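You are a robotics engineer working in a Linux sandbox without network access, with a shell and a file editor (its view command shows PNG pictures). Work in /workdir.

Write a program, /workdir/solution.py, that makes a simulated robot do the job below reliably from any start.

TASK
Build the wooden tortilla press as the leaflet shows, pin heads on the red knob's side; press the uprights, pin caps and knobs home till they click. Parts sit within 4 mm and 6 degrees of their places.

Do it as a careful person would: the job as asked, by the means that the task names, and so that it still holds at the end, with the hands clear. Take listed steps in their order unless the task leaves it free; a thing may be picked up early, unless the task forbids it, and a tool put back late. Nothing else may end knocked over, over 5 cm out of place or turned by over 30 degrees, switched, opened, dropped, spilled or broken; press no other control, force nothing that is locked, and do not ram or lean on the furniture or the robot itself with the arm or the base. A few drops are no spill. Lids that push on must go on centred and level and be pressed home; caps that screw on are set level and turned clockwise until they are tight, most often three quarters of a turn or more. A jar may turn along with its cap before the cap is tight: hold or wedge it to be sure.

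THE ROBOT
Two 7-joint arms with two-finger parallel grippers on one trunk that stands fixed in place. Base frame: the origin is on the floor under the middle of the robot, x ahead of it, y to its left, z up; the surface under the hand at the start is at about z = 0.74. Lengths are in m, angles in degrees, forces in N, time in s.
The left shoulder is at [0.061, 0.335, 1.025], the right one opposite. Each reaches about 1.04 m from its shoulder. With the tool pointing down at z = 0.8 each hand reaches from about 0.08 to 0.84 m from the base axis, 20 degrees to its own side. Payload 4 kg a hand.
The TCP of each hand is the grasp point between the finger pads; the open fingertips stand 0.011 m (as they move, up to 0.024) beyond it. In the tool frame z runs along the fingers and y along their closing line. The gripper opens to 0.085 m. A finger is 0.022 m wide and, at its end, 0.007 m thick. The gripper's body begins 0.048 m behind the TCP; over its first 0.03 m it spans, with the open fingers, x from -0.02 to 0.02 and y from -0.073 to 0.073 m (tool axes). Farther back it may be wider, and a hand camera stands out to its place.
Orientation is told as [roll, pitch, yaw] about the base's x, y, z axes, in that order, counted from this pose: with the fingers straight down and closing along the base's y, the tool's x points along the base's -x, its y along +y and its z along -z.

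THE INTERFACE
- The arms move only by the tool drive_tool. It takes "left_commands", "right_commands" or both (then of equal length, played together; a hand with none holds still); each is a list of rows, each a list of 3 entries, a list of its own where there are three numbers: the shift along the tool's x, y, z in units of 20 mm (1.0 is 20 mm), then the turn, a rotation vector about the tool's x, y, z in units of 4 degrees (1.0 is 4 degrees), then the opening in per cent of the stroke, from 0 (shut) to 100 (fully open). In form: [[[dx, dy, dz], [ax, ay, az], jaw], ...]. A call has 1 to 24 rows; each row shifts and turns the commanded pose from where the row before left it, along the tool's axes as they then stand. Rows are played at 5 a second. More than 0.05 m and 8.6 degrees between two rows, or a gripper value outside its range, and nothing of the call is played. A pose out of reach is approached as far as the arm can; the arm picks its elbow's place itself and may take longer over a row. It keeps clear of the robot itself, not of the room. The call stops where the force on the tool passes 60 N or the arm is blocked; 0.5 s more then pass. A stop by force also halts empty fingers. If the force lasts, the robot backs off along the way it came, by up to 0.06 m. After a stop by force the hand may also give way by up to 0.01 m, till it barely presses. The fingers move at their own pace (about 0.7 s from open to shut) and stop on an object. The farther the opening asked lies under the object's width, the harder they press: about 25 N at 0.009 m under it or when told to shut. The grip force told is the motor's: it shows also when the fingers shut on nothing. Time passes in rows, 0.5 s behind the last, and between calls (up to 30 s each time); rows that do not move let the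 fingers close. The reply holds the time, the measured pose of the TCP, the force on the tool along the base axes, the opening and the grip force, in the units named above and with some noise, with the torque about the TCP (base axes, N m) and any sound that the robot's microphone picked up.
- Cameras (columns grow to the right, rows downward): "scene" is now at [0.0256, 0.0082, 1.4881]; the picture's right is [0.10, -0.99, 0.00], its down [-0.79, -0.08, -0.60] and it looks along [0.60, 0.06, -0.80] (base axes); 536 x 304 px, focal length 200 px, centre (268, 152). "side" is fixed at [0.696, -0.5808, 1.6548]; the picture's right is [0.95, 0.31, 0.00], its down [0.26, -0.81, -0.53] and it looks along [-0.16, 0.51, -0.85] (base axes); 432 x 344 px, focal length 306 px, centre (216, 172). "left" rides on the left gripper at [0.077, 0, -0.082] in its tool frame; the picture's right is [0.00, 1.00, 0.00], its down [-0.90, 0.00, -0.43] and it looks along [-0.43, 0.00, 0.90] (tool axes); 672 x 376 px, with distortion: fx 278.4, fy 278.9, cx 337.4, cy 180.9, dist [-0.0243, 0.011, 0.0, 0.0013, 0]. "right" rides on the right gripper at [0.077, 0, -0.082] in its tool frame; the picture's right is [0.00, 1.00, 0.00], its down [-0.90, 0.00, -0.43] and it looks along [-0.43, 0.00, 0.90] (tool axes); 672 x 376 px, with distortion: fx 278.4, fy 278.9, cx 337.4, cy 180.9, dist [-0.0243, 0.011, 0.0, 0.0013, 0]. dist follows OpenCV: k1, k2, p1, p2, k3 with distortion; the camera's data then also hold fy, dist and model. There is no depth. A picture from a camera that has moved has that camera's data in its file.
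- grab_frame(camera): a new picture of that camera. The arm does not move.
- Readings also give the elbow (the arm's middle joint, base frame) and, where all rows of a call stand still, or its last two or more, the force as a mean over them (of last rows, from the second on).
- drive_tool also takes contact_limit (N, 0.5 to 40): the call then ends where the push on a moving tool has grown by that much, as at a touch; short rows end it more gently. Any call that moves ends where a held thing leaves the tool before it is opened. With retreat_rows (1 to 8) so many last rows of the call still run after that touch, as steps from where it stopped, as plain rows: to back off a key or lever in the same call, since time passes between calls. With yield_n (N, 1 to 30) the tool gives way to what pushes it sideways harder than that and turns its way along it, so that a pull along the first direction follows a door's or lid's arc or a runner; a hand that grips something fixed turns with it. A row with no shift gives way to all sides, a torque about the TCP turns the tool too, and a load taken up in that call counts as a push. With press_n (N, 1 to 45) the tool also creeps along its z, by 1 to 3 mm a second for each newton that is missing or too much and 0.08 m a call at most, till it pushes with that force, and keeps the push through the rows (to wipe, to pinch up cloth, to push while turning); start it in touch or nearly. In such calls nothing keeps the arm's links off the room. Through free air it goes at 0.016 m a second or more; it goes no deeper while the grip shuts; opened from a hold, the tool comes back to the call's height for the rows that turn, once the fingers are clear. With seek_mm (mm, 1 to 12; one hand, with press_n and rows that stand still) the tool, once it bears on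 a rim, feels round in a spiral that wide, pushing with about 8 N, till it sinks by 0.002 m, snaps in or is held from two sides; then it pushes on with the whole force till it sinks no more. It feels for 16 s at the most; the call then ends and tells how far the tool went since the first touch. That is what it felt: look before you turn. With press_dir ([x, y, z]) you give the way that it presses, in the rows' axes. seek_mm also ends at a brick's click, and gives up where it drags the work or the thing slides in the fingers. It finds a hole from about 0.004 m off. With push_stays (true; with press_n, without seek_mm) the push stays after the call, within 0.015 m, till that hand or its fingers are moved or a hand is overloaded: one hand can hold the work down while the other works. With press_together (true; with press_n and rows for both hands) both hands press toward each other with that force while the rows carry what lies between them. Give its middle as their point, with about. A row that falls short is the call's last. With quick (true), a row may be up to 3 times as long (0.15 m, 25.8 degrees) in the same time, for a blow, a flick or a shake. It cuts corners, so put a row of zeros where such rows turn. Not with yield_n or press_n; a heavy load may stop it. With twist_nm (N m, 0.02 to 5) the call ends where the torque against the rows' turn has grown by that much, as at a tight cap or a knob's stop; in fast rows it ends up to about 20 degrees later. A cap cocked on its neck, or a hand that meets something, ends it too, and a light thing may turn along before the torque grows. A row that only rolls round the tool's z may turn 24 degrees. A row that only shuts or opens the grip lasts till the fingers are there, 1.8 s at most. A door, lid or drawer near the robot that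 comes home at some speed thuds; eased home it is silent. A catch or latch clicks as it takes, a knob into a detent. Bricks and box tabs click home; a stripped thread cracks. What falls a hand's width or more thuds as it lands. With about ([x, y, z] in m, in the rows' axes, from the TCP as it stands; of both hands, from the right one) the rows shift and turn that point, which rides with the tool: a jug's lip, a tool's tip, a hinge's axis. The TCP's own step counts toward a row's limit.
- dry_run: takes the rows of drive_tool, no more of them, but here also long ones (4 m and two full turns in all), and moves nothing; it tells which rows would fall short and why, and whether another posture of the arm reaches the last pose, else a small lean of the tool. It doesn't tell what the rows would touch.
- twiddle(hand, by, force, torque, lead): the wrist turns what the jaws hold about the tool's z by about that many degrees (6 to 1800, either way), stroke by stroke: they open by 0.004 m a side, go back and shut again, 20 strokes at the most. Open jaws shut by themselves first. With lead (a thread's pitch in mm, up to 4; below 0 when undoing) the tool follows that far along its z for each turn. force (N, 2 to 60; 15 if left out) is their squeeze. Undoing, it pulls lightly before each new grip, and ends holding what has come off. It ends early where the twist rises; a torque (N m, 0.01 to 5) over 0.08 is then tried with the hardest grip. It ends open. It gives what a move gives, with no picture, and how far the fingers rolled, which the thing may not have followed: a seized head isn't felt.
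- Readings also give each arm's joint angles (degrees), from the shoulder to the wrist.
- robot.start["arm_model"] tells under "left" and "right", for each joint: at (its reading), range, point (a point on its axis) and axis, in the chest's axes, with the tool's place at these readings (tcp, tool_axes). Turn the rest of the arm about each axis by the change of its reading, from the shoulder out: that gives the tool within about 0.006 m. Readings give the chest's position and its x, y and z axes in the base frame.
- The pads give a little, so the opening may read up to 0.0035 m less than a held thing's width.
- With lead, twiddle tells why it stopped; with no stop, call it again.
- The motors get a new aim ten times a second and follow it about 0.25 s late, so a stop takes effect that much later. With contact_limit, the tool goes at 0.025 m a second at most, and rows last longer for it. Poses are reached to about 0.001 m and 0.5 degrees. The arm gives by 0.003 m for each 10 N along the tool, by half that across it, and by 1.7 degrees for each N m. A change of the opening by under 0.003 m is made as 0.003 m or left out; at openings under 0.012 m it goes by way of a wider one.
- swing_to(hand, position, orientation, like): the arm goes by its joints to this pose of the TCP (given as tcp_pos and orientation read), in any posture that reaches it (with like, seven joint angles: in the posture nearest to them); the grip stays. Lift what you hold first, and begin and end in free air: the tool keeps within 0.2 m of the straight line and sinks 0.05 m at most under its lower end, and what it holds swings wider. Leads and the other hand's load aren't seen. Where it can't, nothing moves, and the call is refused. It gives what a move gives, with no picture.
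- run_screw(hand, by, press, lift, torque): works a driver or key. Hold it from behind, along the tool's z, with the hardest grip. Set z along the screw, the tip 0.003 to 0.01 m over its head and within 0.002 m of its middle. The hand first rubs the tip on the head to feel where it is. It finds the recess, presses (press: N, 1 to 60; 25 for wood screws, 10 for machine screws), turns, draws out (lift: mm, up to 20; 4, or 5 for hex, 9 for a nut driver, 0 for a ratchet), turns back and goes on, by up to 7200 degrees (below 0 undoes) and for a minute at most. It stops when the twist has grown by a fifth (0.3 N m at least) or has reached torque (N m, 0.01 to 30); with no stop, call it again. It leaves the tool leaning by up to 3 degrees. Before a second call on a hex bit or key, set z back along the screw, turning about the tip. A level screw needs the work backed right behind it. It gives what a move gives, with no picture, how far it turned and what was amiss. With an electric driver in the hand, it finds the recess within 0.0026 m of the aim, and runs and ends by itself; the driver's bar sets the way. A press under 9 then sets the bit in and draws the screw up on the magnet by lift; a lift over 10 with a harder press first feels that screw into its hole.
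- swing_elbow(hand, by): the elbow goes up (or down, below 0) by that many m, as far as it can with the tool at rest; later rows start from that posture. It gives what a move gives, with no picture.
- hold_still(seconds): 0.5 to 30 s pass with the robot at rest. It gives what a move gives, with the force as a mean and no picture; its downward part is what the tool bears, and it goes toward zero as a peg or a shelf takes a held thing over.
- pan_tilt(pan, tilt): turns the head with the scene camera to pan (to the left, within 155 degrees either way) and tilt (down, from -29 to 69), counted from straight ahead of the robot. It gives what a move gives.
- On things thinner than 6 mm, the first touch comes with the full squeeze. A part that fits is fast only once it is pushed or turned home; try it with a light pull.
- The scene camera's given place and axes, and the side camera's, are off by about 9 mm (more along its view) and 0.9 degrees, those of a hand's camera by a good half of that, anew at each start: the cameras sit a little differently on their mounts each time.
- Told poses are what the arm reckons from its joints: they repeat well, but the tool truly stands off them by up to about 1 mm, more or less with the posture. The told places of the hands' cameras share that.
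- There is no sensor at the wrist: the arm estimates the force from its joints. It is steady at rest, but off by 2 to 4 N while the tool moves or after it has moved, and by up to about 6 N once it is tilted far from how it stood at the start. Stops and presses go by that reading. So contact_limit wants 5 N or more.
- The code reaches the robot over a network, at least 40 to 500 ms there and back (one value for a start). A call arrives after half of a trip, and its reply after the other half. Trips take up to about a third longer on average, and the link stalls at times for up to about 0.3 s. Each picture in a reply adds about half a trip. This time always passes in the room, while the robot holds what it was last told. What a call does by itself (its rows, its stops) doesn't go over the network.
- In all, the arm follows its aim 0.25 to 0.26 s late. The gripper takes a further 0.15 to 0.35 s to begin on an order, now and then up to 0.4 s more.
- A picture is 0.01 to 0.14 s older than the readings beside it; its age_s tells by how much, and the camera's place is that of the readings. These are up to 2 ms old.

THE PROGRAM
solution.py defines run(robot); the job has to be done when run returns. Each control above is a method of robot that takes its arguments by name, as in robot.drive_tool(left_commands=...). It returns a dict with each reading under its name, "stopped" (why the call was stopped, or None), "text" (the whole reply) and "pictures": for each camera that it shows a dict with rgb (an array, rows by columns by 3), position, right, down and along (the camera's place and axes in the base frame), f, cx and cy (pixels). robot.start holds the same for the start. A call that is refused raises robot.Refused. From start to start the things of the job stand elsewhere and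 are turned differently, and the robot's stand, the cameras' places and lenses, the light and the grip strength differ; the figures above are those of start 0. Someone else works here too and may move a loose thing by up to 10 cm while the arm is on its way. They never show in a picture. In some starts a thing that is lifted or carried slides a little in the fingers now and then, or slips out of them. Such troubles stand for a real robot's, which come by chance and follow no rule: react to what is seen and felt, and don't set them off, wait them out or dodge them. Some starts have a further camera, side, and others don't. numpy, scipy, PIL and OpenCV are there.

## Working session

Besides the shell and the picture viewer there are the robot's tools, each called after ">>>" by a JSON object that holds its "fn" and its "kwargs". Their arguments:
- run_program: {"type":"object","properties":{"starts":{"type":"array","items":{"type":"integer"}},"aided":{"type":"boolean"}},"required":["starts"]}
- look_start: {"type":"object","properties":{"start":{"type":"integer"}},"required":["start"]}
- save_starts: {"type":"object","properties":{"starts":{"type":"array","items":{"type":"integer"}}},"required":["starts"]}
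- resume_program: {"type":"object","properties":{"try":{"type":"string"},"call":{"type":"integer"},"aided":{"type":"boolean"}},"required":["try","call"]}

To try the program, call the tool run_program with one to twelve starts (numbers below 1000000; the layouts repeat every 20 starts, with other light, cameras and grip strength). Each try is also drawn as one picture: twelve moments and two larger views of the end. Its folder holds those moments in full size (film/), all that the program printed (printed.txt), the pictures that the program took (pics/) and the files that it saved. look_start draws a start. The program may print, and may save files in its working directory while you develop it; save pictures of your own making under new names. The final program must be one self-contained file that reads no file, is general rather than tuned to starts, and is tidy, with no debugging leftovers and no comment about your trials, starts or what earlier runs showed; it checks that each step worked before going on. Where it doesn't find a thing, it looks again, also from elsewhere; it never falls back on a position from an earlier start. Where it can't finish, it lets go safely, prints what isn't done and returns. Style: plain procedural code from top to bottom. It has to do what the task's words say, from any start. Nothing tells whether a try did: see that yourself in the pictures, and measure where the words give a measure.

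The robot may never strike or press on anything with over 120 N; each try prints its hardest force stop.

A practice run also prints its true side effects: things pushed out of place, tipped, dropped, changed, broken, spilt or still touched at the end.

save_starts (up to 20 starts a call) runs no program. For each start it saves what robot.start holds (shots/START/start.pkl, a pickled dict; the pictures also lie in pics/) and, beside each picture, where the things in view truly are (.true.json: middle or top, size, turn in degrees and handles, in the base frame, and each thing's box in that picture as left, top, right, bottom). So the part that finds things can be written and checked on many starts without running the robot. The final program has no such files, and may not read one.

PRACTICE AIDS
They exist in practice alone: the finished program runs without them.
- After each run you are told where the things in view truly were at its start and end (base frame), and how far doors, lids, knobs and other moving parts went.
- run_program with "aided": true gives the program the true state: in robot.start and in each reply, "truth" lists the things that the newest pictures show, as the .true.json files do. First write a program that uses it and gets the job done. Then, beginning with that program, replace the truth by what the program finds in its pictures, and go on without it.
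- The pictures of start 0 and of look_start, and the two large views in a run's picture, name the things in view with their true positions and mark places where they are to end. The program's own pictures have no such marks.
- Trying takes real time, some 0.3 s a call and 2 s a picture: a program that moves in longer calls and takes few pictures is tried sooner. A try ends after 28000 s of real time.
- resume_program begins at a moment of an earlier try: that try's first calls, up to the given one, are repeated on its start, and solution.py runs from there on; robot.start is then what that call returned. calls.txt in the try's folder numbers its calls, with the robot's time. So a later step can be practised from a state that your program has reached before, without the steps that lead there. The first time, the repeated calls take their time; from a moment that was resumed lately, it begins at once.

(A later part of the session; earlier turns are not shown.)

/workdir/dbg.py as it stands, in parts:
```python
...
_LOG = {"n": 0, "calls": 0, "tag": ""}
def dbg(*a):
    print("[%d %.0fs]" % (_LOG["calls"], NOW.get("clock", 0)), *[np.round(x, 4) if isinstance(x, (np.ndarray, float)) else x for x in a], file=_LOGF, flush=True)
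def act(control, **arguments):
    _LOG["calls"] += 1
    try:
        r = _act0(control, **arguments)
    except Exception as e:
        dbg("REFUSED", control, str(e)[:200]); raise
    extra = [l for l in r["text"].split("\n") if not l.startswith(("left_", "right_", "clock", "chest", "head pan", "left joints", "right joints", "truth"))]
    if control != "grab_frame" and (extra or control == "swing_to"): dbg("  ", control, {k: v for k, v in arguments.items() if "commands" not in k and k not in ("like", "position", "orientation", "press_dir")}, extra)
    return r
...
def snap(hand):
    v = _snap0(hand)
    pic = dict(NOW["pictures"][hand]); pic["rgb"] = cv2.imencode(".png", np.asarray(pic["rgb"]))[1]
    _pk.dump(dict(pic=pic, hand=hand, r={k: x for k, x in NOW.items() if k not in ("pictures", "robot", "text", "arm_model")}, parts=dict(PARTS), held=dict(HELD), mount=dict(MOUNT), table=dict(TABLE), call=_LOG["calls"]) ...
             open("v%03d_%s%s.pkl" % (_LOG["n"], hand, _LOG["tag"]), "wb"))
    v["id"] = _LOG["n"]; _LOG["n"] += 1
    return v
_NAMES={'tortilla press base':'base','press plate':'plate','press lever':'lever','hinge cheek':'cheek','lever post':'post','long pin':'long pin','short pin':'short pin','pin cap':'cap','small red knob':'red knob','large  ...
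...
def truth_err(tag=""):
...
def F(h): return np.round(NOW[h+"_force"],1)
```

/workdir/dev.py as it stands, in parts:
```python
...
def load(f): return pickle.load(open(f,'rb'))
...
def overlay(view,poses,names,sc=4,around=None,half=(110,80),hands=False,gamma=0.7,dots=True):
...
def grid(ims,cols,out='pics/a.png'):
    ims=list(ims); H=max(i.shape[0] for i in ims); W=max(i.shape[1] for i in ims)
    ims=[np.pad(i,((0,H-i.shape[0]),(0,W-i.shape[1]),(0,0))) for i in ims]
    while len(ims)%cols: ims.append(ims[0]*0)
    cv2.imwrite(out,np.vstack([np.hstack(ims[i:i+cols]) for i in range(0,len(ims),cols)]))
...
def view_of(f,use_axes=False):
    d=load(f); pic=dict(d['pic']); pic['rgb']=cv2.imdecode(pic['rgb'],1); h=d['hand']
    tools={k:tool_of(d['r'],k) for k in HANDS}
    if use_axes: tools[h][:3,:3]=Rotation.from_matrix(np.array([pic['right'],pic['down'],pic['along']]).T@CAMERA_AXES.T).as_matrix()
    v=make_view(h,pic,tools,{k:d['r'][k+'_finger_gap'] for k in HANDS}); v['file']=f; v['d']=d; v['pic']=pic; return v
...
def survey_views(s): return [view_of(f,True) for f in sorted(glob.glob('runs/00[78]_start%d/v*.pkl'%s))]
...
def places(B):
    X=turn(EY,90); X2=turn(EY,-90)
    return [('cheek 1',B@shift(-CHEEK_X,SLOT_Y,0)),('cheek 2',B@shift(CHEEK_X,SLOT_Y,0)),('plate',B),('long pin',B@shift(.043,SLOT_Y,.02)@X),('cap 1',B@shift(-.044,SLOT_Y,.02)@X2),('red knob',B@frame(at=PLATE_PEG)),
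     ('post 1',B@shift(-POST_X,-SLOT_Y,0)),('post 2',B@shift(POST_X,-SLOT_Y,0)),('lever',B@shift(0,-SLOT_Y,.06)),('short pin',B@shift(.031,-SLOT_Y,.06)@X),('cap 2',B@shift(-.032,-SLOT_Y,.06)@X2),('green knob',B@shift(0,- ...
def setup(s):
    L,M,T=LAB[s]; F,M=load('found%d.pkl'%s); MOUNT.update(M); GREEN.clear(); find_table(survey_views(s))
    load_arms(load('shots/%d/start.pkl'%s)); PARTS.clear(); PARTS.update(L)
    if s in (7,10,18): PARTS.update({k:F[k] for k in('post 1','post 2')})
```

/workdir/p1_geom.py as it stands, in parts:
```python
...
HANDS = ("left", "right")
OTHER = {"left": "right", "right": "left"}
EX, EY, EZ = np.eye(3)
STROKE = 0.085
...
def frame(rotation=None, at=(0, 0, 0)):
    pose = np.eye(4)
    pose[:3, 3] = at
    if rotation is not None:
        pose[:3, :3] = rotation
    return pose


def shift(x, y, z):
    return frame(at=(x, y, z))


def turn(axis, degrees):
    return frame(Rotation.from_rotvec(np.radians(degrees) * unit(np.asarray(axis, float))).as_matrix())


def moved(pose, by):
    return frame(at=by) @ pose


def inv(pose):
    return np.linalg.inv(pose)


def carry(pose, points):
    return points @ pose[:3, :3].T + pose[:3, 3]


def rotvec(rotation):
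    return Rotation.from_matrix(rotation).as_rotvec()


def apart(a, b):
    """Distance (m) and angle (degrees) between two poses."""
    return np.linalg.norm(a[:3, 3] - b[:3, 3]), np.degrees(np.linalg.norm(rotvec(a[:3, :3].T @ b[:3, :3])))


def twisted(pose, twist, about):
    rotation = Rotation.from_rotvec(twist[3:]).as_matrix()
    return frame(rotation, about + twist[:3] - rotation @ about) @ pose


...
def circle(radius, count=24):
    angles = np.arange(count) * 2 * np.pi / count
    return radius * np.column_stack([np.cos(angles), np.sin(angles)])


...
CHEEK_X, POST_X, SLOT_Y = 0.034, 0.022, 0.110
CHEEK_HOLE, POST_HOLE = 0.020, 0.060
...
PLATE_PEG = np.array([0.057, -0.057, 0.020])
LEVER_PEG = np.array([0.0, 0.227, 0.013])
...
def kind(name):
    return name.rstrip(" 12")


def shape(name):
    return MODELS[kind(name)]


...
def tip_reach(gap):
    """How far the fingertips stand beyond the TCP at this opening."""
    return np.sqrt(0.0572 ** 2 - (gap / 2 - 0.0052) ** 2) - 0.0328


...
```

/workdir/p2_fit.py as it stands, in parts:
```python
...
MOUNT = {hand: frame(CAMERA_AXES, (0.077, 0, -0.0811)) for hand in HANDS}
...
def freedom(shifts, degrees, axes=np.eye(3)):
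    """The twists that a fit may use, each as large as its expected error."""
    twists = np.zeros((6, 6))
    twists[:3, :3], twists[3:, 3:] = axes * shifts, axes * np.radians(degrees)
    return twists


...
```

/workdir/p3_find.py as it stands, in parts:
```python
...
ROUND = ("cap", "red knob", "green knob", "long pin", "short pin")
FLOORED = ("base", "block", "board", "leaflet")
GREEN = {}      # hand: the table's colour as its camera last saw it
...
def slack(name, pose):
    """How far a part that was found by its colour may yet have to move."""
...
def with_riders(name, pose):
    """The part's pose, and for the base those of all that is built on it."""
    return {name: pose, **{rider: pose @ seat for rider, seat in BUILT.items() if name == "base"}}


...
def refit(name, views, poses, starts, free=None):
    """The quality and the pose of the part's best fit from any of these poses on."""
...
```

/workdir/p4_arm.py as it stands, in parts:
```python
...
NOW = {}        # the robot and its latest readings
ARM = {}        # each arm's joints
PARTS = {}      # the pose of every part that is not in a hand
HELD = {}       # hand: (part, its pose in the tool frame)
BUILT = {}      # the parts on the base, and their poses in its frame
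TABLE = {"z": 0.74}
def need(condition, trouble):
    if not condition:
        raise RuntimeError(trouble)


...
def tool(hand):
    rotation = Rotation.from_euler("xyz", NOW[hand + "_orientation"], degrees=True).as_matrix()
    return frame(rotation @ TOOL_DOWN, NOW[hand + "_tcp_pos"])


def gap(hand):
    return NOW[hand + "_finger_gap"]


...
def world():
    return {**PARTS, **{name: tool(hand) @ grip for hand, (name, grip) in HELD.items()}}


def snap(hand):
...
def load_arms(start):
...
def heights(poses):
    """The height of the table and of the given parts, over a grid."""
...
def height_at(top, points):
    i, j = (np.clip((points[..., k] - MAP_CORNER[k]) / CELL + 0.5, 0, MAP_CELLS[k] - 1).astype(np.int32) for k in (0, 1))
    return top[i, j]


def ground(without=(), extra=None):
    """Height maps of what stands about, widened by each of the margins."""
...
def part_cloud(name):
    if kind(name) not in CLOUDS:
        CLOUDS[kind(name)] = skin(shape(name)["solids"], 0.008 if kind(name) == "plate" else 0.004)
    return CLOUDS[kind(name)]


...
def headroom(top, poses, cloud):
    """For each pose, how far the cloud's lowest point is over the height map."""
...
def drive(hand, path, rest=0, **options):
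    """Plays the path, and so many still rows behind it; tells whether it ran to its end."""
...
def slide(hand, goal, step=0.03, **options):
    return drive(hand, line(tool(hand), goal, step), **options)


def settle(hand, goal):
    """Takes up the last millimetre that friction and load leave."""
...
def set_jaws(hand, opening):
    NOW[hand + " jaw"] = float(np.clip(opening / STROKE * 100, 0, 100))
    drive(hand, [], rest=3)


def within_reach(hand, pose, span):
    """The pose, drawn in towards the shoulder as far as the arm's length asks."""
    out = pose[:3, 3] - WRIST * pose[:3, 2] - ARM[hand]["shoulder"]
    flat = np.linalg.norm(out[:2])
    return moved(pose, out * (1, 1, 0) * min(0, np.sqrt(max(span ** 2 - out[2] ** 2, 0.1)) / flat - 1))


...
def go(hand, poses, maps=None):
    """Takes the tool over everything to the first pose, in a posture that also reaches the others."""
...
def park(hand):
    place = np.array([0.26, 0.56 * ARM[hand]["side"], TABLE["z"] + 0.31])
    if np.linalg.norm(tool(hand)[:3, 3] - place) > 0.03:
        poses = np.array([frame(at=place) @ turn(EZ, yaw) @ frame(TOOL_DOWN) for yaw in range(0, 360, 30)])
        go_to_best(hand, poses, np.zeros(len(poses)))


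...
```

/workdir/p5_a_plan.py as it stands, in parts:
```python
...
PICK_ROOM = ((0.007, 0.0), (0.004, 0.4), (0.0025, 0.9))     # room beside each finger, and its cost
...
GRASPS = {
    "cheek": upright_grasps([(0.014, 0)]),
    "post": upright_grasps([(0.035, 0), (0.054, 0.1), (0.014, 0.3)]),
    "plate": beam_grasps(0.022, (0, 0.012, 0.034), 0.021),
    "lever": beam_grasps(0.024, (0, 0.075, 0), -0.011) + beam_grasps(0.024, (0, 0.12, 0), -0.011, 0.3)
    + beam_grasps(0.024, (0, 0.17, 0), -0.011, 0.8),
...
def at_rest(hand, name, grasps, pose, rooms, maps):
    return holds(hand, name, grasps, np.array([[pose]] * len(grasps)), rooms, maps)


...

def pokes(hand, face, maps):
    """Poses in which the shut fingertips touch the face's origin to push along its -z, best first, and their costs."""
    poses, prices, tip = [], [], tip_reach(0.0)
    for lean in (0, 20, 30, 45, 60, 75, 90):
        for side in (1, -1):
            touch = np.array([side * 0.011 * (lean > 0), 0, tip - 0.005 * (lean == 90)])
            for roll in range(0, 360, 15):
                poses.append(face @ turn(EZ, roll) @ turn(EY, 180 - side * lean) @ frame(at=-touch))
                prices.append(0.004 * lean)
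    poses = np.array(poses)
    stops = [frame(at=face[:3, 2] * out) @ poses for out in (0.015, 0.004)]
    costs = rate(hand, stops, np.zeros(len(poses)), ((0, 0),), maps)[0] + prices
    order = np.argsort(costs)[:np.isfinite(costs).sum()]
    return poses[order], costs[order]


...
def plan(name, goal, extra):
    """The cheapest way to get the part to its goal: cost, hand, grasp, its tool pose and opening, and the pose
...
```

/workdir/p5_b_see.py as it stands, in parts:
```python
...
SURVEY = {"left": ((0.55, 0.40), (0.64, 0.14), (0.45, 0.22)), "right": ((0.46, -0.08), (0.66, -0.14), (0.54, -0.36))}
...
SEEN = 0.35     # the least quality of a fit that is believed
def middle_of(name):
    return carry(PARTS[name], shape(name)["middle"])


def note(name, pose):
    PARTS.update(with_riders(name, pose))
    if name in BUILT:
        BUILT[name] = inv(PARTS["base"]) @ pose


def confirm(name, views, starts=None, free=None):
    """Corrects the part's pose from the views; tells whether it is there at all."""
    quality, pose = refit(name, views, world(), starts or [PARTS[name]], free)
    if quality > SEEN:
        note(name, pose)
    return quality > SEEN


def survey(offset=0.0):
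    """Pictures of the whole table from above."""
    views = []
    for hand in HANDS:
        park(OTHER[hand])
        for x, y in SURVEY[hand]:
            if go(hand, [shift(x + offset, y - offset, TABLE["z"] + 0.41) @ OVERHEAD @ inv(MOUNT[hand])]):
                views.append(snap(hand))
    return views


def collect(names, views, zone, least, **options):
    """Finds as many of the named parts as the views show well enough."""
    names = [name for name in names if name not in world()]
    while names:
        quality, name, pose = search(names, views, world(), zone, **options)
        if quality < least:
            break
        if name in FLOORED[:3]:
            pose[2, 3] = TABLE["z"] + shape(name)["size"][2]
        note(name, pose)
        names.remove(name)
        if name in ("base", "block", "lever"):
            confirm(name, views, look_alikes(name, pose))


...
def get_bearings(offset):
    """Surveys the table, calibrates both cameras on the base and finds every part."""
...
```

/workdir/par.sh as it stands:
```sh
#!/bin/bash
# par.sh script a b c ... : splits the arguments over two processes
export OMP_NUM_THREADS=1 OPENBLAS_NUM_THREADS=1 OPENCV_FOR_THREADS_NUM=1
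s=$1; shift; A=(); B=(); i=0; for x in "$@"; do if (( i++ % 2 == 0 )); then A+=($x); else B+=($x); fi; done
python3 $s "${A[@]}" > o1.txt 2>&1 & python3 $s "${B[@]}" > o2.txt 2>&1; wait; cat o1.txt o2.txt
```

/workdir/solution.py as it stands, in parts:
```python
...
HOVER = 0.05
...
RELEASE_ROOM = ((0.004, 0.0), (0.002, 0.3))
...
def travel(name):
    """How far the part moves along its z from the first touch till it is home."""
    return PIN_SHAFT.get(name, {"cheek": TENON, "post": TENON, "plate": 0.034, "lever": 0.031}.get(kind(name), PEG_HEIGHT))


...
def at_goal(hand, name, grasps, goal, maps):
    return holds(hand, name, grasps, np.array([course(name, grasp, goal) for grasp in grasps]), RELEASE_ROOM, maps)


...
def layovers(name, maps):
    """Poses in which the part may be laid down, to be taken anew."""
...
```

```bash
cd /workdir && python3 - <<'E'
s=open('p5_a_plan.py').read()
s=s.replace('''def pokes(hand, face, maps):
    """Poses in which the shut fingertips touch the face's origin to push along its -z, best first, and their costs."""
    poses, prices, tip = [], [], tip_reach(0.0)
    for lean in (0, 20, 30, 45, 60, 75, 90):
''','''def pokes(hand, face, maps, most=90, by=(0, 0, 0)):
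    """Poses in which the shut fingertips touch the face's origin to push along its -z, best first, and their costs.
    The tool leans by so many degrees at most, and has room to move sideways by the given shift."""
    poses, prices, tip = [], [], tip_reach(0.0)
    for lean in [lean for lean in (0, 20, 30, 45, 60, 75, 90) if lean <= most]:
''')
s=s.replace('''    stops = [frame(at=face[:3, 2] * out) @ poses for out in (0.015, 0.004)]
''','''    stops = [frame(at=face[:3, 2] * out + share * np.array(by)) @ poses for out, share in ((0.015, 0), (0.004, 0.5), (0.004, 1), (0.004, 0))]
''')
s+='''

def clear_slides(name, shifts):
    """Those of the shifts along which the part can slide over the table without meeting anything."""
    top, part = heights({n: pose for n, pose in PARTS.items() if n not in with_riders(name, PARTS[name])}), shape(name)
    inner = part["middle"] + (part_cloud(name) - part["middle"]) * (1 - 0.003 / part["size"])
    cloud, outline = carry(PARTS[name], inner), np.float32(TABLE["outline"][:, :2])
    edge = np.linalg.norm(part["size"]) / 2
    return [by for by in shifts
            if headroom(top, np.array([frame(at=by * s + 0.002 * EZ) for s in np.linspace(0.1, 1, 12)]), cloud).min() > 0
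            and cv2.pointPolygonTest(outline, tuple((cloud.mean(0) + by)[:2]), True) > edge]


def best_slide(name):
    """The cost and the shift of the best slide that takes the part to where it can be grasped."""
    maps, grasps, best = ground([name]), GRASPS[kind(name)], (np.inf, None)
    prices = np.array([grasp["price"] for grasp in grasps])
    for length in (0.025, 0.045, 0.07, 0.10, 0.14, 0.19):
        for by in clear_slides(name, [np.append(way, 0) for way in circle(length)]) if 12 * length < best[0] else ():
            cost = 12 * length + min((at_rest(hand, name, grasps, moved(PARTS[name], by), PICK_ROOM[:1], maps)[0] + prices).min()
                                     for hand in HANDS)
            best = min(best, (cost, by), key=lambda b: b[0])
    return best
'''
open('p5_a_plan.py','w').write(s)
E
cat > t12.py <<'E'
exec(open('dev.py').read())
for s in map(int,sys.argv[1:]):
    setup(s); msg=[]; t0=time.time()
    B=PARTS['base']; far=carry(B,shape('base')['corners'])[:,0].max()
    if far>.73:
        S=clear_slides('base',[np.array([-x,y,0]) for x in np.arange(far-.69,.02,-.02) for y in (0,.01,-.01,.025,-.025,.04,-.04)])
        msg.append('base %.2f %s'%(far,S[0].round(3) if S else None))
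        if S: PARTS['base']=moved(B,S[0])
    for n,g in places(PARTS['base']):
        if kind(n) in('cheek','post'):
            names=[m for m in PARTS if kind(m)==kind(n) and m not in BUILT]
            for it in range(3):
                o=min((plan(m,g,{'left':0,'right':0}) for m in names),key=lambda o:o['cost'])
                if o['cost']<3: break
                (c,by),m=min(((best_slide(m),m) for m in names),key=lambda b:b[0][0])
                msg.append('[%.1f slide %s %.1f %s]'%(o['cost'],m,c,None if by is None else (by[:2]*1000).round()))
                if by is None: break
                PARTS[m]=moved(PARTS[m],by)
        else: o=plan(n,g,{'left':0,'right':0})
        n=o['name']
        if o['cost']>1.45 or kind(n) in('cheek','post'): msg.append('%s %s%.1f%s'%(n[:2],o['hand'][0].upper(),o['cost'],'*' if o['layover'] is not None else ''))
        PARTS[n]=g; BUILT[n]=inv(PARTS['base'])@g
    BUILT.clear(); print(s,'%.0fs'%(time.time()-t0),', '.join(msg),flush=True)
E
./par.sh t12.py $(seq 0 19)
```

```text
0 12s base 0.78 [-0.069  0.     0.   ], ch R0.2, ch R0.3, ca L1.6, po R0.0, [inf slide post 2 0.4 [25.  0.]], po R1.4*
2 11s base 0.81 [-0.057  0.     0.   ], [inf slide cheek 1 0.6 [39. 22.]], ch R1.5*, [inf slide cheek 2 0.7 [23. 39.]], ch R1.6*, ca L2.3, po R1.3*, [inf slide post 1 0.9 [22. 12.]], po R2.0*
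4 13s base 0.77 [-0.057  0.     0.   ], ch R0.0, ch R1.4*, ca R3.2*, po R0.0, po R1.8*
6 20s base 0.76 [-0.054  0.     0.   ], ch R1.5, ch R2.2*, lo L1.7*, po R0.0, [inf slide post 2 0.5 [24. -6.]], [inf slide post 2 0.5 [ -0. -25.]], [inf slide post 2 0.5 [ -0. -25.]], po Linf, sh L1.7*
8 16s ch R1.7*, [inf slide cheek 1 0.6 [43. 12.]], ch R1.3*, ca L2.0, po R0.0, po R1.4*
10 13s ch R1.3*, [3.5 slide cheek 1 0.4 [ 13. -22.]], ch R1.3*, po R0.0, [inf slide post 2 inf None], po Linf
12 13s ch L0.0, ch R1.8*, ca L1.9, po R0.0, po L2.6*
14 11s [inf slide cheek 1 0.4 [ 22. -13.]], ch R0.3, [inf slide cheek 2 0.4 [25.  0.]], ch R1.5, ca L1.6, po R0.0, po R1.8*
16 15s base 0.78 [-0.068  0.     0.   ], ch R1.7*, [inf slide cheek 2 0.6 [ 23. -39.]], ch R1.3*, ca L1.6, po R0.0, po R1.4*
18 15s [inf slide cheek 1 0.4 [ 6. 24.]], ch R1.4, [inf slide cheek 2 0.6 [45.  0.]], ch R0.6, ca L1.6, po R0.0, [inf slide post 2 inf None], po Linf
1 14s base 0.82 [-0.074  0.     0.   ], ch R2.9*, [inf slide cheek 2 1.2 [-13. -22.]], ch R2.2*, ca R1.6, [inf slide post 1 0.5 [  6. -24.]], po R0.4, [inf slide post 2 0.8 [-32.  32.]], po L0.9
3 13s ch R0.0, [inf slide cheek 1 0.4 [24.  6.]], ch R1.5, ca L1.8, po R0.0, [3.9 slide post 2 0.4 [25.  0.]], po R1.5*
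5 13s ch R1.0*, ch R1.3*, ca L1.6, po R0.0, po R1.5
7 15s ch R1.3*, ch R1.7*, ca L1.6, po R0.0, [inf slide post 2 0.5 [25.  0.]], po R1.8*
9 13s [inf slide cheek 2 0.4 [24.  6.]], ch R1.4, [inf slide cheek 1 0.6 [43. 12.]], ch R1.4, ca L1.6, po R0.0, po L1.9*
11 19s ch L0.0, [inf slide cheek 2 0.4 [-12.  22.]], ch R1.3*, po R1.4*, po R2.7*
13 11s ch R0.6, ch R2.3, ca L1.6, po R0.8, [3.5 slide post 1 0.4 [13. 22.]], po R1.2
15 12s ch R0.0, ch R1.3*, ca L1.6, po R1.9, po R2.4*
17 12s base 0.82 [-0.07  0.    0.  ], ch R1.8*, ch L0.6, ca L1.6, po R0.0, [inf slide post 2 1.1 [ 0. 70.]], po L1.5*
19 10s base 0.75 [-0.037  0.     0.   ], ch R1.7*, [inf slide cheek 1 0.6 [39. 22.]], ch R0.3, ca R1.6, po R1.4, po R1.8*
```

```bash
cd /workdir && cat > t11.py <<'E'
exec(open('dev.py').read())
ims=[]
for s in (10,18,7):
    setup(s); V=survey_views(s)
    for n in ('post 1','post 2'): print(s,n,middle_of(n).round(3),PARTS[n][2,:3].round(2))
    n=min(('post 1','post 2'),key=lambda n:abs(PARTS[n][2,2]))
    ims+=[overlay(V[i],PARTS,[m for m in PARTS if kind(m) in('post','cheek')],sc=2.5,around=middle_of(n),half=(100,70)) for i in (4,5)]
grid(ims[::2]+ims[1::2],3)
E
python3 t11.py; grep -A16 -E "START (10|18) " tab.txt | grep -E "post|block" | cut -c1-110
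```

```text
10 post 1 [ 0.598 -0.342  0.794] [-0.01  0.    1.  ]
10 post 2 [ 0.663 -0.314  0.747] [-1. -0. -0.]
18 post 1 [ 0.541 -0.345  0.796] [-0.01 -0.    1.  ]
18 post 2 [ 0.608 -0.19   0.746] [-1.   -0.03  0.  ]
7 post 1 [ 0.547 -0.291  0.799] [-0.  0.  1.]
7 post 2 [ 0.601 -0.349  0.749] [-1.    0.01  0.01]
   lever post             [0.595, -0.345, 0.798] [0.018, 0.036, 0.096] -90.0 0 [0.75, 0.846] 
   lever post             [0.661, -0.317, 0.749] [0.018, 0.036, 0.096] 93.0 90 [0.74, 0.758] 
   socket block           [0.525, -0.26, 0.754] [0.23, 0.21, 0.028] -90.0 0 [0.74, 0.768] 
   lever post             [0.542, -0.346, 0.798] [0.018, 0.036, 0.096] -94.0 0 [0.75, 0.846] 
   lever post             [0.61, -0.19, 0.749] [0.018, 0.036, 0.096] 72.0 90 [0.74, 0.758] 
   socket block           [0.478, -0.256, 0.754] [0.23, 0.21, 0.028] -94.0 0 [0.74, 0.768] 
```

```bash
cd /workdir && python3 - <<'E'
s=open('p5_b_see.py').read()
s=s.replace('''def note(name, pose):
    PARTS.update''','''def steadied(name, pose):
    """The pose of a loose part, set exactly level and on what it lies on, where it nearly is so."""
    up = np.abs(pose[2, :3]).argmax()
    if name in BUILT or name in ("lever", "leaflet") or abs(pose[2, up]) < 0.997 or (kind(name) in ROUND and up != 2):
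        return pose
    middle = carry(pose, shape(name)["middle"])
    pose = twisted(pose, np.append(np.zeros(3), np.cross(pose[:3, up] / pose[2, up], EZ)), middle)
    others = {n: p for n, p in PARTS.items() if name not in FLOORED and n != name and middle_of(n)[2] < middle[2]}
    sink = carry(pose, shape(name)["corners"])[:, 2].min() - height_at(heights(others), middle)
    return moved(pose, -sink * EZ) if abs(sink) < 0.004 else pose


def note(name, pose):
    PARTS.update''')
s=s.replace('''    if quality > SEEN:
        note(name, pose)
''','''    dbg("confirm", name, quality, (np.array(apart(PARTS[name], pose)) * (1000, 1)).round(1))
    if quality > SEEN:
        note(name, pose if free is not None else steadied(name, pose))
''')
s=s.replace('''        if name in FLOORED[:3]:
            pose[2, 3] = TABLE["z"] + shape(name)["size"][2]
        note(name, pose)
''','''        dbg("found", name, quality)
        note(name, steadied(name, pose))
''')
s=s.replace('''    views = []
    for hand in HANDS:
        park(OTHER[hand])
        for x, y in SURVEY[hand]:
''','''    views = []
    for hand in [hand for hand in HANDS if hand not in HELD]:
        stand_back(OTHER[hand])
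        for x, y in SURVEY[hand] + SURVEY[OTHER[hand]] * (OTHER[hand] in HELD):
''')
s=s.replace('''def survey(offset=0.0):''','''def stand_back(hand):
    """Parks an empty hand; a full one waits where it took its load."""
    if hand in HELD:
        go(hand, [NOW[hand + " lifted"]])
    else:
        park(hand)


def survey(offset):''')
open('p5_b_see.py','w').write(s)
E
cat > p5_c_task.py <<'E'


# ---------------------------------------------------------------- taking, laying down and sliding

ON_TABLE = freedom((0.003, 0.003, 0.0003), (0, 0, 4))
ON_BASE = freedom((0.003, 0.003, 0.0007), (0, 0, 1.5))


def actual_grasp(hand):
    return {"pose": inv(HELD[hand][1]), "width": NOW[hand + " width"], "price": 0.0}


def holds_on(hand):
    return abs(gap(hand) - NOW[hand + " width"] + 0.001) < 0.005


def check_grip(hand, view):
    """Finds out from the picture how the part sits in the fingers now."""
    (name, grip), here = HELD[hand], view["tools"][hand]
    need(holds_on(hand), f"the {name} has slipped out of the fingers")
    quality, pose = refit(name, [view], world(), [here @ grip], freedom((0.001, 0.0003, 0.001), (0.3, 1, 0.3), here[:3, :3]))
    dbg("grip", name, quality, *grip_change(here, grip, pose))
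    if quality < 0.6:
        starts = [here @ shift(x, 0, z) @ turn(EY, angle) @ grip
                  for x, z in [(0, 0)] + list(circle(0.006, 6)) for angle in (-12, 0, 12)]
        quality, pose = max((quality + 0.05, pose), refit(name, [view], world(), starts, freedom((0.003, 0.0003, 0.003), (1, 6, 1), here[:3, :3])),
                            key=lambda f: f[0])
        dbg("grip again", name, quality, *grip_change(here, grip, pose))
    need(quality > SEEN, f"the {name} isn't seen in the fingers")
    HELD[hand] = name, inv(here) @ pose


def sight(hand, name=None, free=ON_TABLE):
    """Takes a picture, and corrects from it the poses of what the hand holds and of the named part."""
    view = snap(hand)
    if hand in HELD:
        check_grip(hand, view)
    need(name is None or confirm(name, [view], free=free), f"the {name} isn't where it was")
    dbg("sight", view["id"], truth_of(name), truth_of(HELD.get(hand, [None])[0]))
    return view


def feel(hand, goal, limit=7):
    """Moves gently to the goal or to the first touch; tells how far short it stopped."""
    slide(hand, goal, 0.005, contact_limit=limit)
    return apart(tool(hand), goal)[0]


def rise(hand, by=HOVER):
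    slide(hand, within_reach(hand, moved(tool(hand), by * EZ), 0.73), 0.02)


def take(choice):
    name, hand = choice["name"], choice["hand"]
    dbg("take", name, hand, "cost", choice["cost"], "lean", lean_of(choice["grasp"]["pose"]), lean_of(choice["tool"]), "open", choice["opening"], choice["layover"] is not None)
    offset = inv(PARTS[name]) @ choice["tool"]
    park(OTHER[hand])
    need(go(hand, [moved(choice["tool"], HOVER * EZ), choice["tool"]]), f"the {hand} arm can't get to the {name}")
    set_jaws(hand, choice["opening"])
    sight(hand, name)
    goal = PARTS[name] @ offset
    slide(hand, moved(goal, 0.035 * EZ))
    need(feel(hand, goal) < 0.003, f"the fingers met something beside the {name}")
    settle(hand, goal)
    set_jaws(hand, 0)
    NOW[hand + " width"] = choice["grasp"]["width"]
    dbg("shut", gap(hand), NOW[hand + "_gripper_force"], F(hand))
    need(holds_on(hand), f"the fingers missed the {name}")
    HELD[hand] = name, inv(offset)
    del PARTS[name]
    rise(hand)
    NOW[hand + " lifted"] = tool(hand)
    sight(hand)


def release(hand, opening):
    """Opens the fingers and takes them up and away; returns the part's name."""
    name, grip = HELD.pop(hand)
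    note(name, tool(hand) @ grip)
    set_jaws(hand, opening)
    rise(hand)
    return name


def lay_down(hand, poses):
    """Lays the held part down in the first of the poses that the hand can manage."""
    name, maps = HELD[hand][0], ground()
    for pose in poses:
        (cost,), ((goal,),), (opening,) = at_rest(hand, name, [actual_grasp(hand)], pose, RELEASE_ROOM, maps)
        resting = goal @ HELD[hand][1]
        if np.isfinite(cost) and go(hand, [moved(goal, 0.025 * EZ), goal], maps):
            sight(hand)
            feel(hand, moved(resting @ inv(HELD[hand][1]), -0.0005 * EZ), 5)
            release(hand, opening)
            note(name, resting)
            sight(hand, name)
            return
    need(False, f"there is no place to lay the {name} down")


def push_direction(hand, direction):
    return list(tool(hand)[:3, :3].T @ direction)


def reach_for(name, faces, most, by=(0, 0, 0)):
    """Takes the shut fingertips of a hand over one of the faces of the part; returns the hand and the tool's pose on the part."""
    maps = ground()
    options = [(cost + 0.3 * k, hand, pose) for k, face in enumerate(faces) for hand in HANDS if hand not in HELD
               for pose, cost in list(zip(*pokes(hand, face, maps, most, by)))[:12:3]]
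    for _, hand, pose in sorted(options, key=lambda o: o[0])[:6]:
        stand_back(OTHER[hand])
        if go(hand, [moved(pose, 0.04 * EZ), pose, moved(pose, by)], maps):
            set_jaws(hand, 0)
            return hand, inv(PARTS[name]) @ pose
    need(False, f"no hand can get to the {name}")


def drag(name, by):
    """Slides the part over the table, with the shut fingertips pressed on its top."""
    dbg("drag", name, by)
    if name == "base":
        spots = [carry(PARTS[name], np.array([x, y, 0])) for x, y in ((0, 0), (0, 0.11), (0, -0.11), (0.07, -0.115), (-0.07, -0.115))]
    else:
        spots = [np.append(middle_of(name)[:2], carry(PARTS[name], shape(name)["corners"])[:, 2].max())]
    hand, offset = reach_for(name, [frame(at=spot) for spot in spots], 45, by)
    sight(hand, name)
    touch, force = PARTS[name] @ offset, 40 if name == "base" else 8
    slide(hand, moved(touch, 0.01 * EZ))
    need(feel(hand, moved(touch, -0.004 * EZ), 5) < 0.008, f"the fingers met something above the {name}")
    start, down = tool(hand), push_direction(hand, -EZ)
    drive(hand, [], rest=3, press_n=force, press_dir=down)
    slide(hand, moved(tool(hand), by), 0.005, press_n=force, press_dir=down)
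    dbg("dragged", tool(hand)[:3, 3] - start[:3, 3], F(hand))
    rise(hand, 0.07)
    set_jaws(hand, STROKE)
    note(name, moved(PARTS[name], by))
    starts = [moved(PARTS[name], -share * by) for share in (0, 0.12, 0.25, 0.4)]
    need(confirm(name, [snap(hand)], starts, ON_TABLE), f"the {name} didn't slide as it should")


def draw_base_near():
    """Slides the base towards the robot if its far end is hard to reach."""
    far = carry(PARTS["base"], shape("base")["corners"])[:, 0].max()
    ways = [np.array([-x, y, 0]) for x in np.arange(far - 0.69, 0.025, -0.015) for y in (0, 0.012, -0.012, 0.03, -0.03)]
    for by in clear_slides("base", ways)[:1] if far > 0.735 else ():
        drag("base", by)


def fetch(part, goal, extra):
    """Gets a part of this kind into a hand, gripped so that it can go to its goal."""
    for _ in range(5):
        names = [name for name in PARTS if kind(name) == part and name not in BUILT]
        need(names, f"no {part} is found")
        choice = min((plan(name, goal, extra) for name in names), key=lambda o: o["cost"])
        if choice["cost"] > 3:
            (cost, by), name = min(((best_slide(name), name) for name in names), key=lambda s: s[0][0])
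            if cost + 2.5 < choice["cost"]:
                drag(name, by)
                continue
        need(np.isfinite(choice["cost"]), f"no {part} can be grasped")
        take(choice)
        if choice["layover"] is None:
            return
        lay_down(choice["hand"], [choice["layover"]] + layovers(choice["name"], ground()))
    need(False, f"no good grip on a {part} is found")


# ---------------------------------------------------------------- the steps of the leaflet

def step(part, seat, host="base"):
    return {"part": part, "seat": seat, "host": host}


def pair(part, x, y):
    """The steps for two uprights, the farther one first."""
    return [step(part, shift(side * x, y, 0)) for side in sorted((1, -1), key=lambda s: -s * PARTS["base"][0, 0])]


def leaflet_steps():
    return (pair("cheek", CHEEK_X, SLOT_Y)
            + [step("plate", np.eye(4)),
               step("long pin", shift(CHEEK_X + 0.009, SLOT_Y, CHEEK_HOLE) @ turn(EY, 90)),
               step("cap", shift(0, 0, -2 * CHEEK_X - 0.018) @ turn(EY, 180), "long pin"),
               step("red knob", frame(at=PLATE_PEG), "plate")]
            + pair("post", POST_X, -SLOT_Y)
            + [step("lever", shift(0, -SLOT_Y, POST_HOLE)),
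               step("short pin", shift(POST_X + 0.009, -SLOT_Y, POST_HOLE) @ turn(EY, 90)),
               step("cap", shift(0, 0, -2 * POST_X - 0.018) @ turn(EY, 180), "short pin"),
               step("green knob", frame(at=LEVER_PEG), "lever")])


def goal_of(job):
    return PARTS[job["host"]] @ job["seat"]


def line_up(hand, job):
    """Takes the held part to just before its place. Returns a function that gives the tool's pose
    for the part so far short of home, how far short the fingers must stop, and their opening for letting go."""
    name, grasp, maps = HELD[hand][0], actual_grasp(hand), ground()
    (cost,), ((waiting, inmost),), (opening,) = at_goal(hand, name, [grasp], goal_of(job), maps)
    dbg("line up", name, cost, opening)
    need(np.isfinite(cost), f"the {name} can't go to its place in this grip")
    need(go(hand, [moved(waiting, 0.025 * EZ), waiting, inmost], maps), f"the {hand} arm can't get to the place of the {name}")
    spin = inv(goal_of(job)) @ inmost @ HELD[hand][1]
    short, spin = spin[2, 3], frame(spin[:3, :3])

    def pose(out):
        return goal_of(job) @ shift(0, 0, out) @ spin @ inv(HELD[hand][1])

    for lift in (0.025, 0):
        settle(hand, moved(pose(travel(name) + 0.005), lift * EZ))
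        view = sight(hand, "base", ON_BASE)
        if job["host"] != "base":
            confirm(job["host"], [view], free=freedom((0.001, 0.001, 0.0003), (0, 0, 1)))
    settle(hand, pose(travel(name) + 0.003))
    return pose, short, opening
E
cat >> dbg.py <<'E'
def lean_of(p): return round(float(np.degrees(np.arccos(np.clip(-p[2,2],-1,1)))))
def grip_change(here,grip,pose):
    a=inv(here)@pose; d=a@inv(grip)
    return ((d[:3,3])*1000).round(1), np.degrees(rotvec(d[:3,:3])).round(1)
def truth_of(n):
    if n is None or "truth" not in NOW: return ""
    W=world(); m=carry(W[n],shape(n)["middle"])
    c=[t for t in NOW["truth"] if _NAMES.get(t["name"])==kind(n)]
    if not c: return n+" unseen"
    t=min(c,key=lambda t:np.linalg.norm(m-t["centre"]))
    return "%s err %s tilt %d/%d"%(n,((m-t["centre"])*1000).round(1),np.degrees(np.arccos(np.clip(W[n][2,2],-1,1))),t["tilt"])
def checkpoint(tag,**more):
    _pk.dump(dict(PARTS=PARTS,HELD=HELD,BUILT=BUILT,TABLE=TABLE,MOUNT=MOUNT,GREEN=GREEN,ARM=ARM,NOW={k:v for k,v in NOW.items() if k.endswith((" jaw"," width"," lifted"))},calls=_LOG["calls"],n=_LOG["n"],more=more),open("ck%04d.pkl"%_LOG["calls"],"wb")); dbg("CHECKPOINT",tag)
def restore(robot):
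    import base64; d=_pk.loads(base64.b64decode(_CK))
    NOW.update(robot.start,robot=robot)
    for k in "PARTS HELD BUILT TABLE MOUNT GREEN ARM NOW".split(): globals()[k].update(d[k])
    _LOG["calls"]=d["calls"]; _LOG["n"]=d["n"]; return d["more"]
E
cat > build.sh <<'E'
#!/bin/bash
# dev build: parts + dbg + given main [+ checkpoint file]
cat p1_geom.py p2_fit.py p3_find.py p4_arm.py p5_*.py dbg.py ${1:-main.py} > solution.py
if [ -n "$2" ]; then echo "_CK='$(base64 -w0 $2)'" >> solution.py; fi
python3 -c "import ast;ast.parse(open('solution.py').read())" && wc -l solution.py
E
sed -i "1a def dbg(*a): pass" dev.py
cat > main.py <<'E'

def run(robot):
    NOW.update(robot.start,robot=robot); load_arms(robot.start)
    get_bearings(0); truth_err(); checkpoint('bearings')
    draw_base_near()
    jobs=leaflet_steps(); job=jobs[0]
    fetch(job['part'],goal_of(job),{'left':0,'right':0}); hand=list(HELD)[0]
    pose,short,opening=line_up(hand,job); checkpoint('lined up')
    def st(tag): dbg(tag,((inv(goal_of(job))@tool(hand)@HELD[hand][1])[:3,3]*1000).round(1),F(hand))
    st('wait')
    feel(hand,pose(-.001)); st('felt')
    for f in (10,20,30):
        drive(hand,[],rest=6,press_n=f,press_dir=push_direction(hand,-EZ)); st('press %d'%f)
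    name=release(hand,opening); sight(hand,name,slack(name,PARTS[name])); dbg((inv(goal_of(job))@PARTS[name])[:3,3]*1000)
E
./build.sh
```

```text
1699 solution.py
```

>>> {"fn": "run_program", "kwargs": {"starts": [0,15], "aided": true}}

```text
start 0: the program crashed; ended at 256 s after 108 calls; force stops 1, the hardest at 60 N; side effects: press cheek0 is still touched; picture: runs/010_start0/film.png
truly, at the start (base frame, m): tortilla press base middle [0.629, -0.008, 0.756], turned -83.0 degrees; long pin middle [0.556, -0.373, 0.802], turned -78.0 degrees; short pin middle [0.568, -0.429, 0.79], turned -78.0 degrees; press plate middle [0.537, 0.31, 0.769], turned -119.0 degrees; press lever middle [0.529, 0.141, 0.765], turned -92.0 degrees; hinge cheek middle [0.722, -0.244, 0.749], turned -75.0 degrees; hinge cheek middle [0.674, -0.152, 0.749], turned 28.0 degrees; lever post middle [0.701, -0.397, 0.749], turned 95.0 degrees; lever post middle [0.641, -0.413, 0.798], turned -78.0 degrees; pin cap middle [0.544, -0.318, 0.776], turned -78.0 degrees; pin cap middle [0.532, -0.263, 0.776], turned -78.0 degrees; small red knob middle [0.475, -0.306, 0.782], turned -78.0 degrees; large green knob middle [0.497, -0.408, 0.786], turned -78.0 degrees; socket block middle [0.555, -0.345, 0.754], turned -78.0 degrees; parts board middle [0.582, 0.278, 0.743], turned -87.0 degrees
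truly, at the end (base frame, m): tortilla press base middle [0.621, -0.009, 0.756], turned -83.0 degrees; long pin middle [0.556, -0.373, 0.802], turned -78.0 degrees; short pin middle [0.568, -0.429, 0.79], turned -78.0 degrees; press plate middle [0.537, 0.31, 0.769], turned -119.0 degrees; press lever middle [0.529, 0.141, 0.765], turned -92.0 degrees; hinge cheek middle [0.698, -0.033, 0.831], turned -83.0 degrees; hinge cheek middle [0.674, -0.152, 0.749], turned 28.0 degrees; lever post middle [0.701, -0.397, 0.749], turned 95.0 degrees; lever post middle [0.641, -0.413, 0.798], turned -78.0 degrees; pin cap middle [0.544, -0.318, 0.776], turned -78.0 degrees; pin cap middle [0.532, -0.263, 0.776], turned -78.0 degrees; small red knob middle [0.475, -0.306, 0.782], turned -78.0 degrees; large green knob middle [0.497, -0.408, 0.786], turned -78.0 degrees; leaflet middle [0.925, 0.009, 0.873], turned -96.0 degrees; socket block middle [0.555, -0.345, 0.754], turned -78.0 degrees; parts board middle [0.582, 0.278, 0.743], turned -87.0 degrees
Traceback (most recent call last):
  File "solution.py", line 1693, in run
    pose,short,opening=line_up(hand,job); checkpoint('lined up')
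                       ~~~~~~~^^^^^^^^^^
  File "solution.py", line 1610, in line_up
    view = sight(hand, "base", ON_BASE)
  File "solution.py", line 1436, in sight
    need(name is None or confirm(name, [view], free=free), f"the {name} isn't where it was")
    ~~~~^^^^^^^^^^^^^^^^^^^^^^^^^^^^^^^^^^^^^^^^^^^^^^^^^^^^^^^^^^^^^^^^^^^^^^^^^^^^^^^^^^^^
  File "solution.py", line 633, in need
    raise RuntimeError(trouble)
RuntimeError: the base isn't where it was

start 15: the program ran to its end; ended at 207 s after 104 calls; force stops 0; side effects: none; picture: runs/010_start15/film.png
truly, at the start (base frame, m): tortilla press base middle [0.559, -0.009, 0.756], turned -93.0 degrees; long pin middle [0.57, -0.338, 0.802], turned -90.0 degrees; short pin middle [0.57, -0.395, 0.79], turned -90.0 degrees; press plate middle [0.506, 0.296, 0.769], turned -84.0 degrees; press lever middle [0.574, 0.165, 0.765], turned -90.0 degrees; hinge cheek middle [0.719, -0.242, 0.749], turned -152.0 degrees; hinge cheek middle [0.645, -0.282, 0.778], turned -90.0 degrees; lever post middle [0.654, -0.152, 0.749], turned -10.0 degrees; lever post middle [0.718, -0.408, 0.749], turned -100.0 degrees; pin cap middle [0.57, -0.282, 0.776], turned -90.0 degrees; pin cap middle [0.57, -0.225, 0.776], turned -90.0 degrees; small red knob middle [0.505, -0.255, 0.782], turned -90.0 degrees; large green knob middle [0.505, -0.36, 0.786], turned -90.0 degrees; socket block middle [0.575, -0.31, 0.754], turned -90.0 degrees; parts board middle [0.575, 0.27, 0.743], turned -90.0 degrees
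truly, at the end (base frame, m): tortilla press base middle [0.56, -0.009, 0.756], turned -93.0 degrees; long pin middle [0.57, -0.338, 0.802], turned -90.0 degrees; short pin middle [0.57, -0.395, 0.79], turned -90.0 degrees; press plate middle [0.506, 0.296, 0.769], turned -84.0 degrees; press lever middle [0.574, 0.165, 0.765], turned -90.0 degrees; hinge cheek middle [0.719, -0.242, 0.749], turned -152.0 degrees; hinge cheek middle [0.671, 0.019, 0.782], turned 87.0 degrees; lever post middle [0.654, -0.152, 0.749], turned -10.0 degrees; lever post middle [0.718, -0.408, 0.749], turned -100.0 degrees; pin cap middle [0.57, -0.282, 0.776], turned -90.0 degrees; pin cap middle [0.57, -0.225, 0.776], turned -90.0 degrees; small red knob middle [0.505, -0.255, 0.782], turned -90.0 degrees; large green knob middle [0.505, -0.36, 0.786], turned -90.0 degrees; leaflet middle [0.894, 0.021, 0.873], turned -97.0 degrees; parts board middle [0.575, 0.27, 0.743], turned -90.0 degrees; socket block middle [0.575, -0.31, 0.754], turned -90.0 degrees
```

```bash
cd /workdir && for s in 0 15; do grep -v -E "found|confirm (base|block|lever) 0.[89]" runs/010_start$s/log.txt | cut -c1-330; done
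```

```text
[19 40s]    swing_to {'hand': 'right'} []
[31 55s] confirm base 0.6521 [0.2 0. ]
[31 55s] confirm block 0.3883 [0.5 0.3]
[49 114s]    swing_to {'hand': 'right'} []
[53 128s]    swing_to {'hand': 'left'} []
[69 151s] est-truth  base [-0.3  0.   0. ]; long pin [-0.3  0.1  0.5]; short pin [-0.4 -0.1  0.3]; plate [-0.4  0.4  0.5]; lever [-0.1 -0.1  0.2]; cheek 2 [0.6 0.1 0. ]; cheek 1 [-0.4  0.3  0. ]; post 2 [-0.  -0.1  0. ]; post 1 [0.1 0.1 0.3]; cap 2 [-0.1 -0.6  0. ]; cap 1 [0.  0.5 0. ]; red knob [-0.4  0.9 -0.2]; green knob [-0.
[69 151s] CHECKPOINT bearings
[69 151s] drag base [-0.0736  0.      0.    ]
[74 187s] sight 14 base err [-0.3  0.2  0. ] tilt 0/0 
[76 191s]    drive_tool {'contact_limit': 5} ["stopped in row 3 (left hand): the force on the tool changed by as much as was asked; the commanded pose now lies on the row's line, as far along as the tool got"]
[78 194s]    drive_tool {'press_n': 40} ['stops so far: 1, the hardest at 60 N', 'stopped in row 6 (left hand): the force on the tool passed its limit at 60 N (the readings are from after the stop); the commanded pose is now the measured one']
[78 194s] dragged [-0.007   0.0003  0.0004] [-1.2 -1.   0.9]
[79 196s]    drive_tool {} ['stops so far: 1, the hardest at 60 N']
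[80 199s]    drive_tool {} ['stops so far: 1, the hardest at 60 N']
[81 200s]    drive_tool {} ['stops so far: 1, the hardest at 60 N']
[82 200s] confirm base 0.3637 [30.7  0.1]
[82 200s] take cheek 2 right cost 0.2388 lean 60 30 open 0.05 False
[84 207s]    drive_tool {} ['stops so far: 1, the hardest at 60 N']
[86 214s]    drive_tool {} ['stops so far: 1, the hardest at 60 N']
[87 215s]    drive_tool {} ['stops so far: 1, the hardest at 60 N']
[88 218s]    drive_tool {} ['stops so far: 1, the hardest at 60 N']
[89 219s]    drive_tool {} ['stops so far: 1, the hardest at 60 N']
[90 219s] confirm cheek 2 0.7307 [0.6 0.2]
[90 219s] sight 16 cheek 2 err [ 0.5 -0.4 -0.1] tilt 90/90 
[91 221s]    drive_tool {} ['stops so far: 1, the hardest at 60 N']
[92 223s]    drive_tool {'contact_limit': 7} ['stops so far: 1, the hardest at 60 N']
[93 225s]    drive_tool {} ['stops so far: 1, the hardest at 60 N']
[94 226s]    drive_tool {} ['stops so far: 1, the hardest at 60 N']
[95 228s]    drive_tool {} ['stops so far: 1, the hardest at 60 N']
[96 230s]    drive_tool {} ['stops so far: 1, the hardest at 60 N']
[96 230s] shut 0.036 25.1 [ 0.2 -0.4  0. ]
[97 231s]    drive_tool {} ['stops so far: 1, the hardest at 60 N']
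[98 233s]    drive_tool {} ['stops so far: 1, the hardest at 60 N']
[99 233s] grip cheek 2 0.7256 [-1.1  0.  -0.3] [ 0.   0.4 -0. ]
[99 233s] sight 17  cheek 2 err [-0.1 -0.   0.4] tilt 89/90
[99 233s] line up cheek 2 0.0006 0.044
[100 237s]    drive_tool {} ['stops so far: 1, the hardest at 60 N']
[101 245s]    swing_to {'hand': 'right'} ['stops so far: 1, the hardest at 60 N']
[103 249s]    drive_tool {} ['stops so far: 1, the hardest at 60 N']
[104 251s]    drive_tool {} ['stops so far: 1, the hardest at 60 N']
[105 252s]    drive_tool {} ['stops so far: 1, the hardest at 60 N']
[106 254s]    drive_tool {} ['stops so far: 1, the hardest at 60 N']
[107 255s]    drive_tool {} ['stops so far: 1, the hardest at 60 N']
[108 255s] grip cheek 2 0.6885 [ 0.  -0.  -0.1] [-0.   0.1 -0. ]
[108 255s] confirm base 0.2834 [1.5 0.1]
[19 35s]    swing_to {'hand': 'right'} []
[31 47s] confirm base 0.4859 [0.3 0. ]
[31 47s] confirm block 0.5466 [0. 0.]
[31 47s] confirm lever 0.6659 [0.4 0.5]
[66 122s] est-truth  base [1.  0.3 0. ]; long pin [0.9 1.4 0.6]; short pin [1.2 0.8 0.3]; plate [-0.2  1.2  0.5]; lever [-0.5  0.8  0.7]; cheek 2 [0.3 0.2 0. ]; cheek 1 [ 1.   0.7 -0.1]; post 1 [0.9 0.8 0. ]; post 2 [1.5 0.9 0. ]; cap 2 [1.3 0.8 0. ]; cap 1 [1.  0.6 0. ]; red knob [ 0.5  0.4 -0.2]; green knob [ 0.9  0.5 -0.2]; b
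[66 122s] CHECKPOINT bearings
[66 122s] take cheek 1 right cost 0.0012 lean 15 15 open 0.05 False
[73 163s] confirm cheek 1 0.8778 [1.2 0.4]
[73 163s] sight 14 cheek 1 err [ 0.4  1.8 -0.1] tilt 0/0 
[77 170s] shut 0.036 28.2 [ 0.6 -1.2  2.1]
[80 172s] grip cheek 1 0.7164 [-0.4  0.1 -0.3] [0.  0.3 0. ]
[80 172s] sight 15  cheek 1 err [0.6 2.  0.1] tilt 0/0
[80 172s] line up cheek 1 0.0006 0.044
[88 184s] grip cheek 1 0.6983 [-0.2  0.1  0.1] [0.  0.2 0. ]
[88 184s] sight 16 base err [0.9 0.3 0. ] tilt 0/0 cheek 1 err [ 0.4  0.1 -0.1] tilt 0/0
[93 190s] grip cheek 1 0.6912 [-0.1  0.1  0.1] [ 0. -0.  0.]
[93 190s] sight 17 base err [0.9 0.4 0.3] tilt 0/0 cheek 1 err [ 0.1 -0.  -0.2] tilt 0/0
[96 194s] CHECKPOINT lined up
[96 194s] wait [ 0.3  0.5 21.2] [-0.9  0.8 -0.3]
[97 196s]    drive_tool {'contact_limit': 7} ["stopped in row 5 (right hand): the force on the tool changed by as much as was asked; the commanded pose now lies on the row's line, as far along as the tool got"]
[97 196s] felt [-0.  -0.3  0.8] [-1.8  0.2  0.6]
[98 198s] press 10 [-0.1  0.1  0.5] [-4.6 -1.7  9.5]
[99 200s] press 20 [-0.2  0.1  0.3] [-6.8 -3.6 19.5]
[100 202s]    drive_tool {'press_n': 30} ['heard: snap']
[100 202s] press 30 [-0.5 -0.  -2.4] [-9.7 -5.3 30. ]
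[104 206s] confirm cheek 1 0.7892 [1.  0.4]
[104 206s] sight 18 cheek 1 err [ 0.7 -0.2 -1.2] tilt 0/0 
[104 206s] [-0.0028 -0.0006 -1.5171]
```

```bash
cd /workdir && sed -i 's/"head pan", "left joints"/"head pan", "stops so far", "left joints"/' dbg.py && cat >> dev.py <<'E'
def state_of(v):
    d=v['d']; MOUNT.update(d['mount']); PARTS.clear(); PARTS.update(d['parts']); TABLE.update(d['table']); HELD.clear(); HELD.update(d['held']); BUILT.clear(); BUILT.update(d.get('built',{}))
    return {**PARTS,**{n:v['tools'][h]@g for h,(n,g) in HELD.items()}}
def vw(run,i): return view_of(glob.glob('runs/%s/v%03d_*.pkl'%(run,i))[0],True)
def show(run,ids,sc=1.2,cols=2,around=None,half=(110,80),names=None,out='pics/a.png'):
    ims=[]
    for i in ids:
        v=vw(run,i); W=state_of(v); c=None
        if around: c=carry(W[around],shape(around)['middle']) if isinstance(around,str) else around
        ims.append(overlay(v,W,[n for n in W if n!='leaflet' and (names is None or n in names)],sc=sc,around=c,half=half))
    grid(ims,cols,out)
E
sed -i 's/held=dict(HELD), mount/held=dict(HELD), built=dict(BUILT), mount/' dbg.py
python3 - <<'E'
exec(open('dev.py').read())
ims=[]
for run,i,n in (('010_start15',17,'cheek 1'),('010_start15',18,'cheek 1'),('010_start0',18,'cheek 2')):
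    v=vw(run,i); W=state_of(v); ims.append(overlay(v,W,[n,'base'],sc=3,around=carry(W[n],shape(n)['middle']),half=(100,110)))
grid(ims,3)
E
```

```text
(no output)
```

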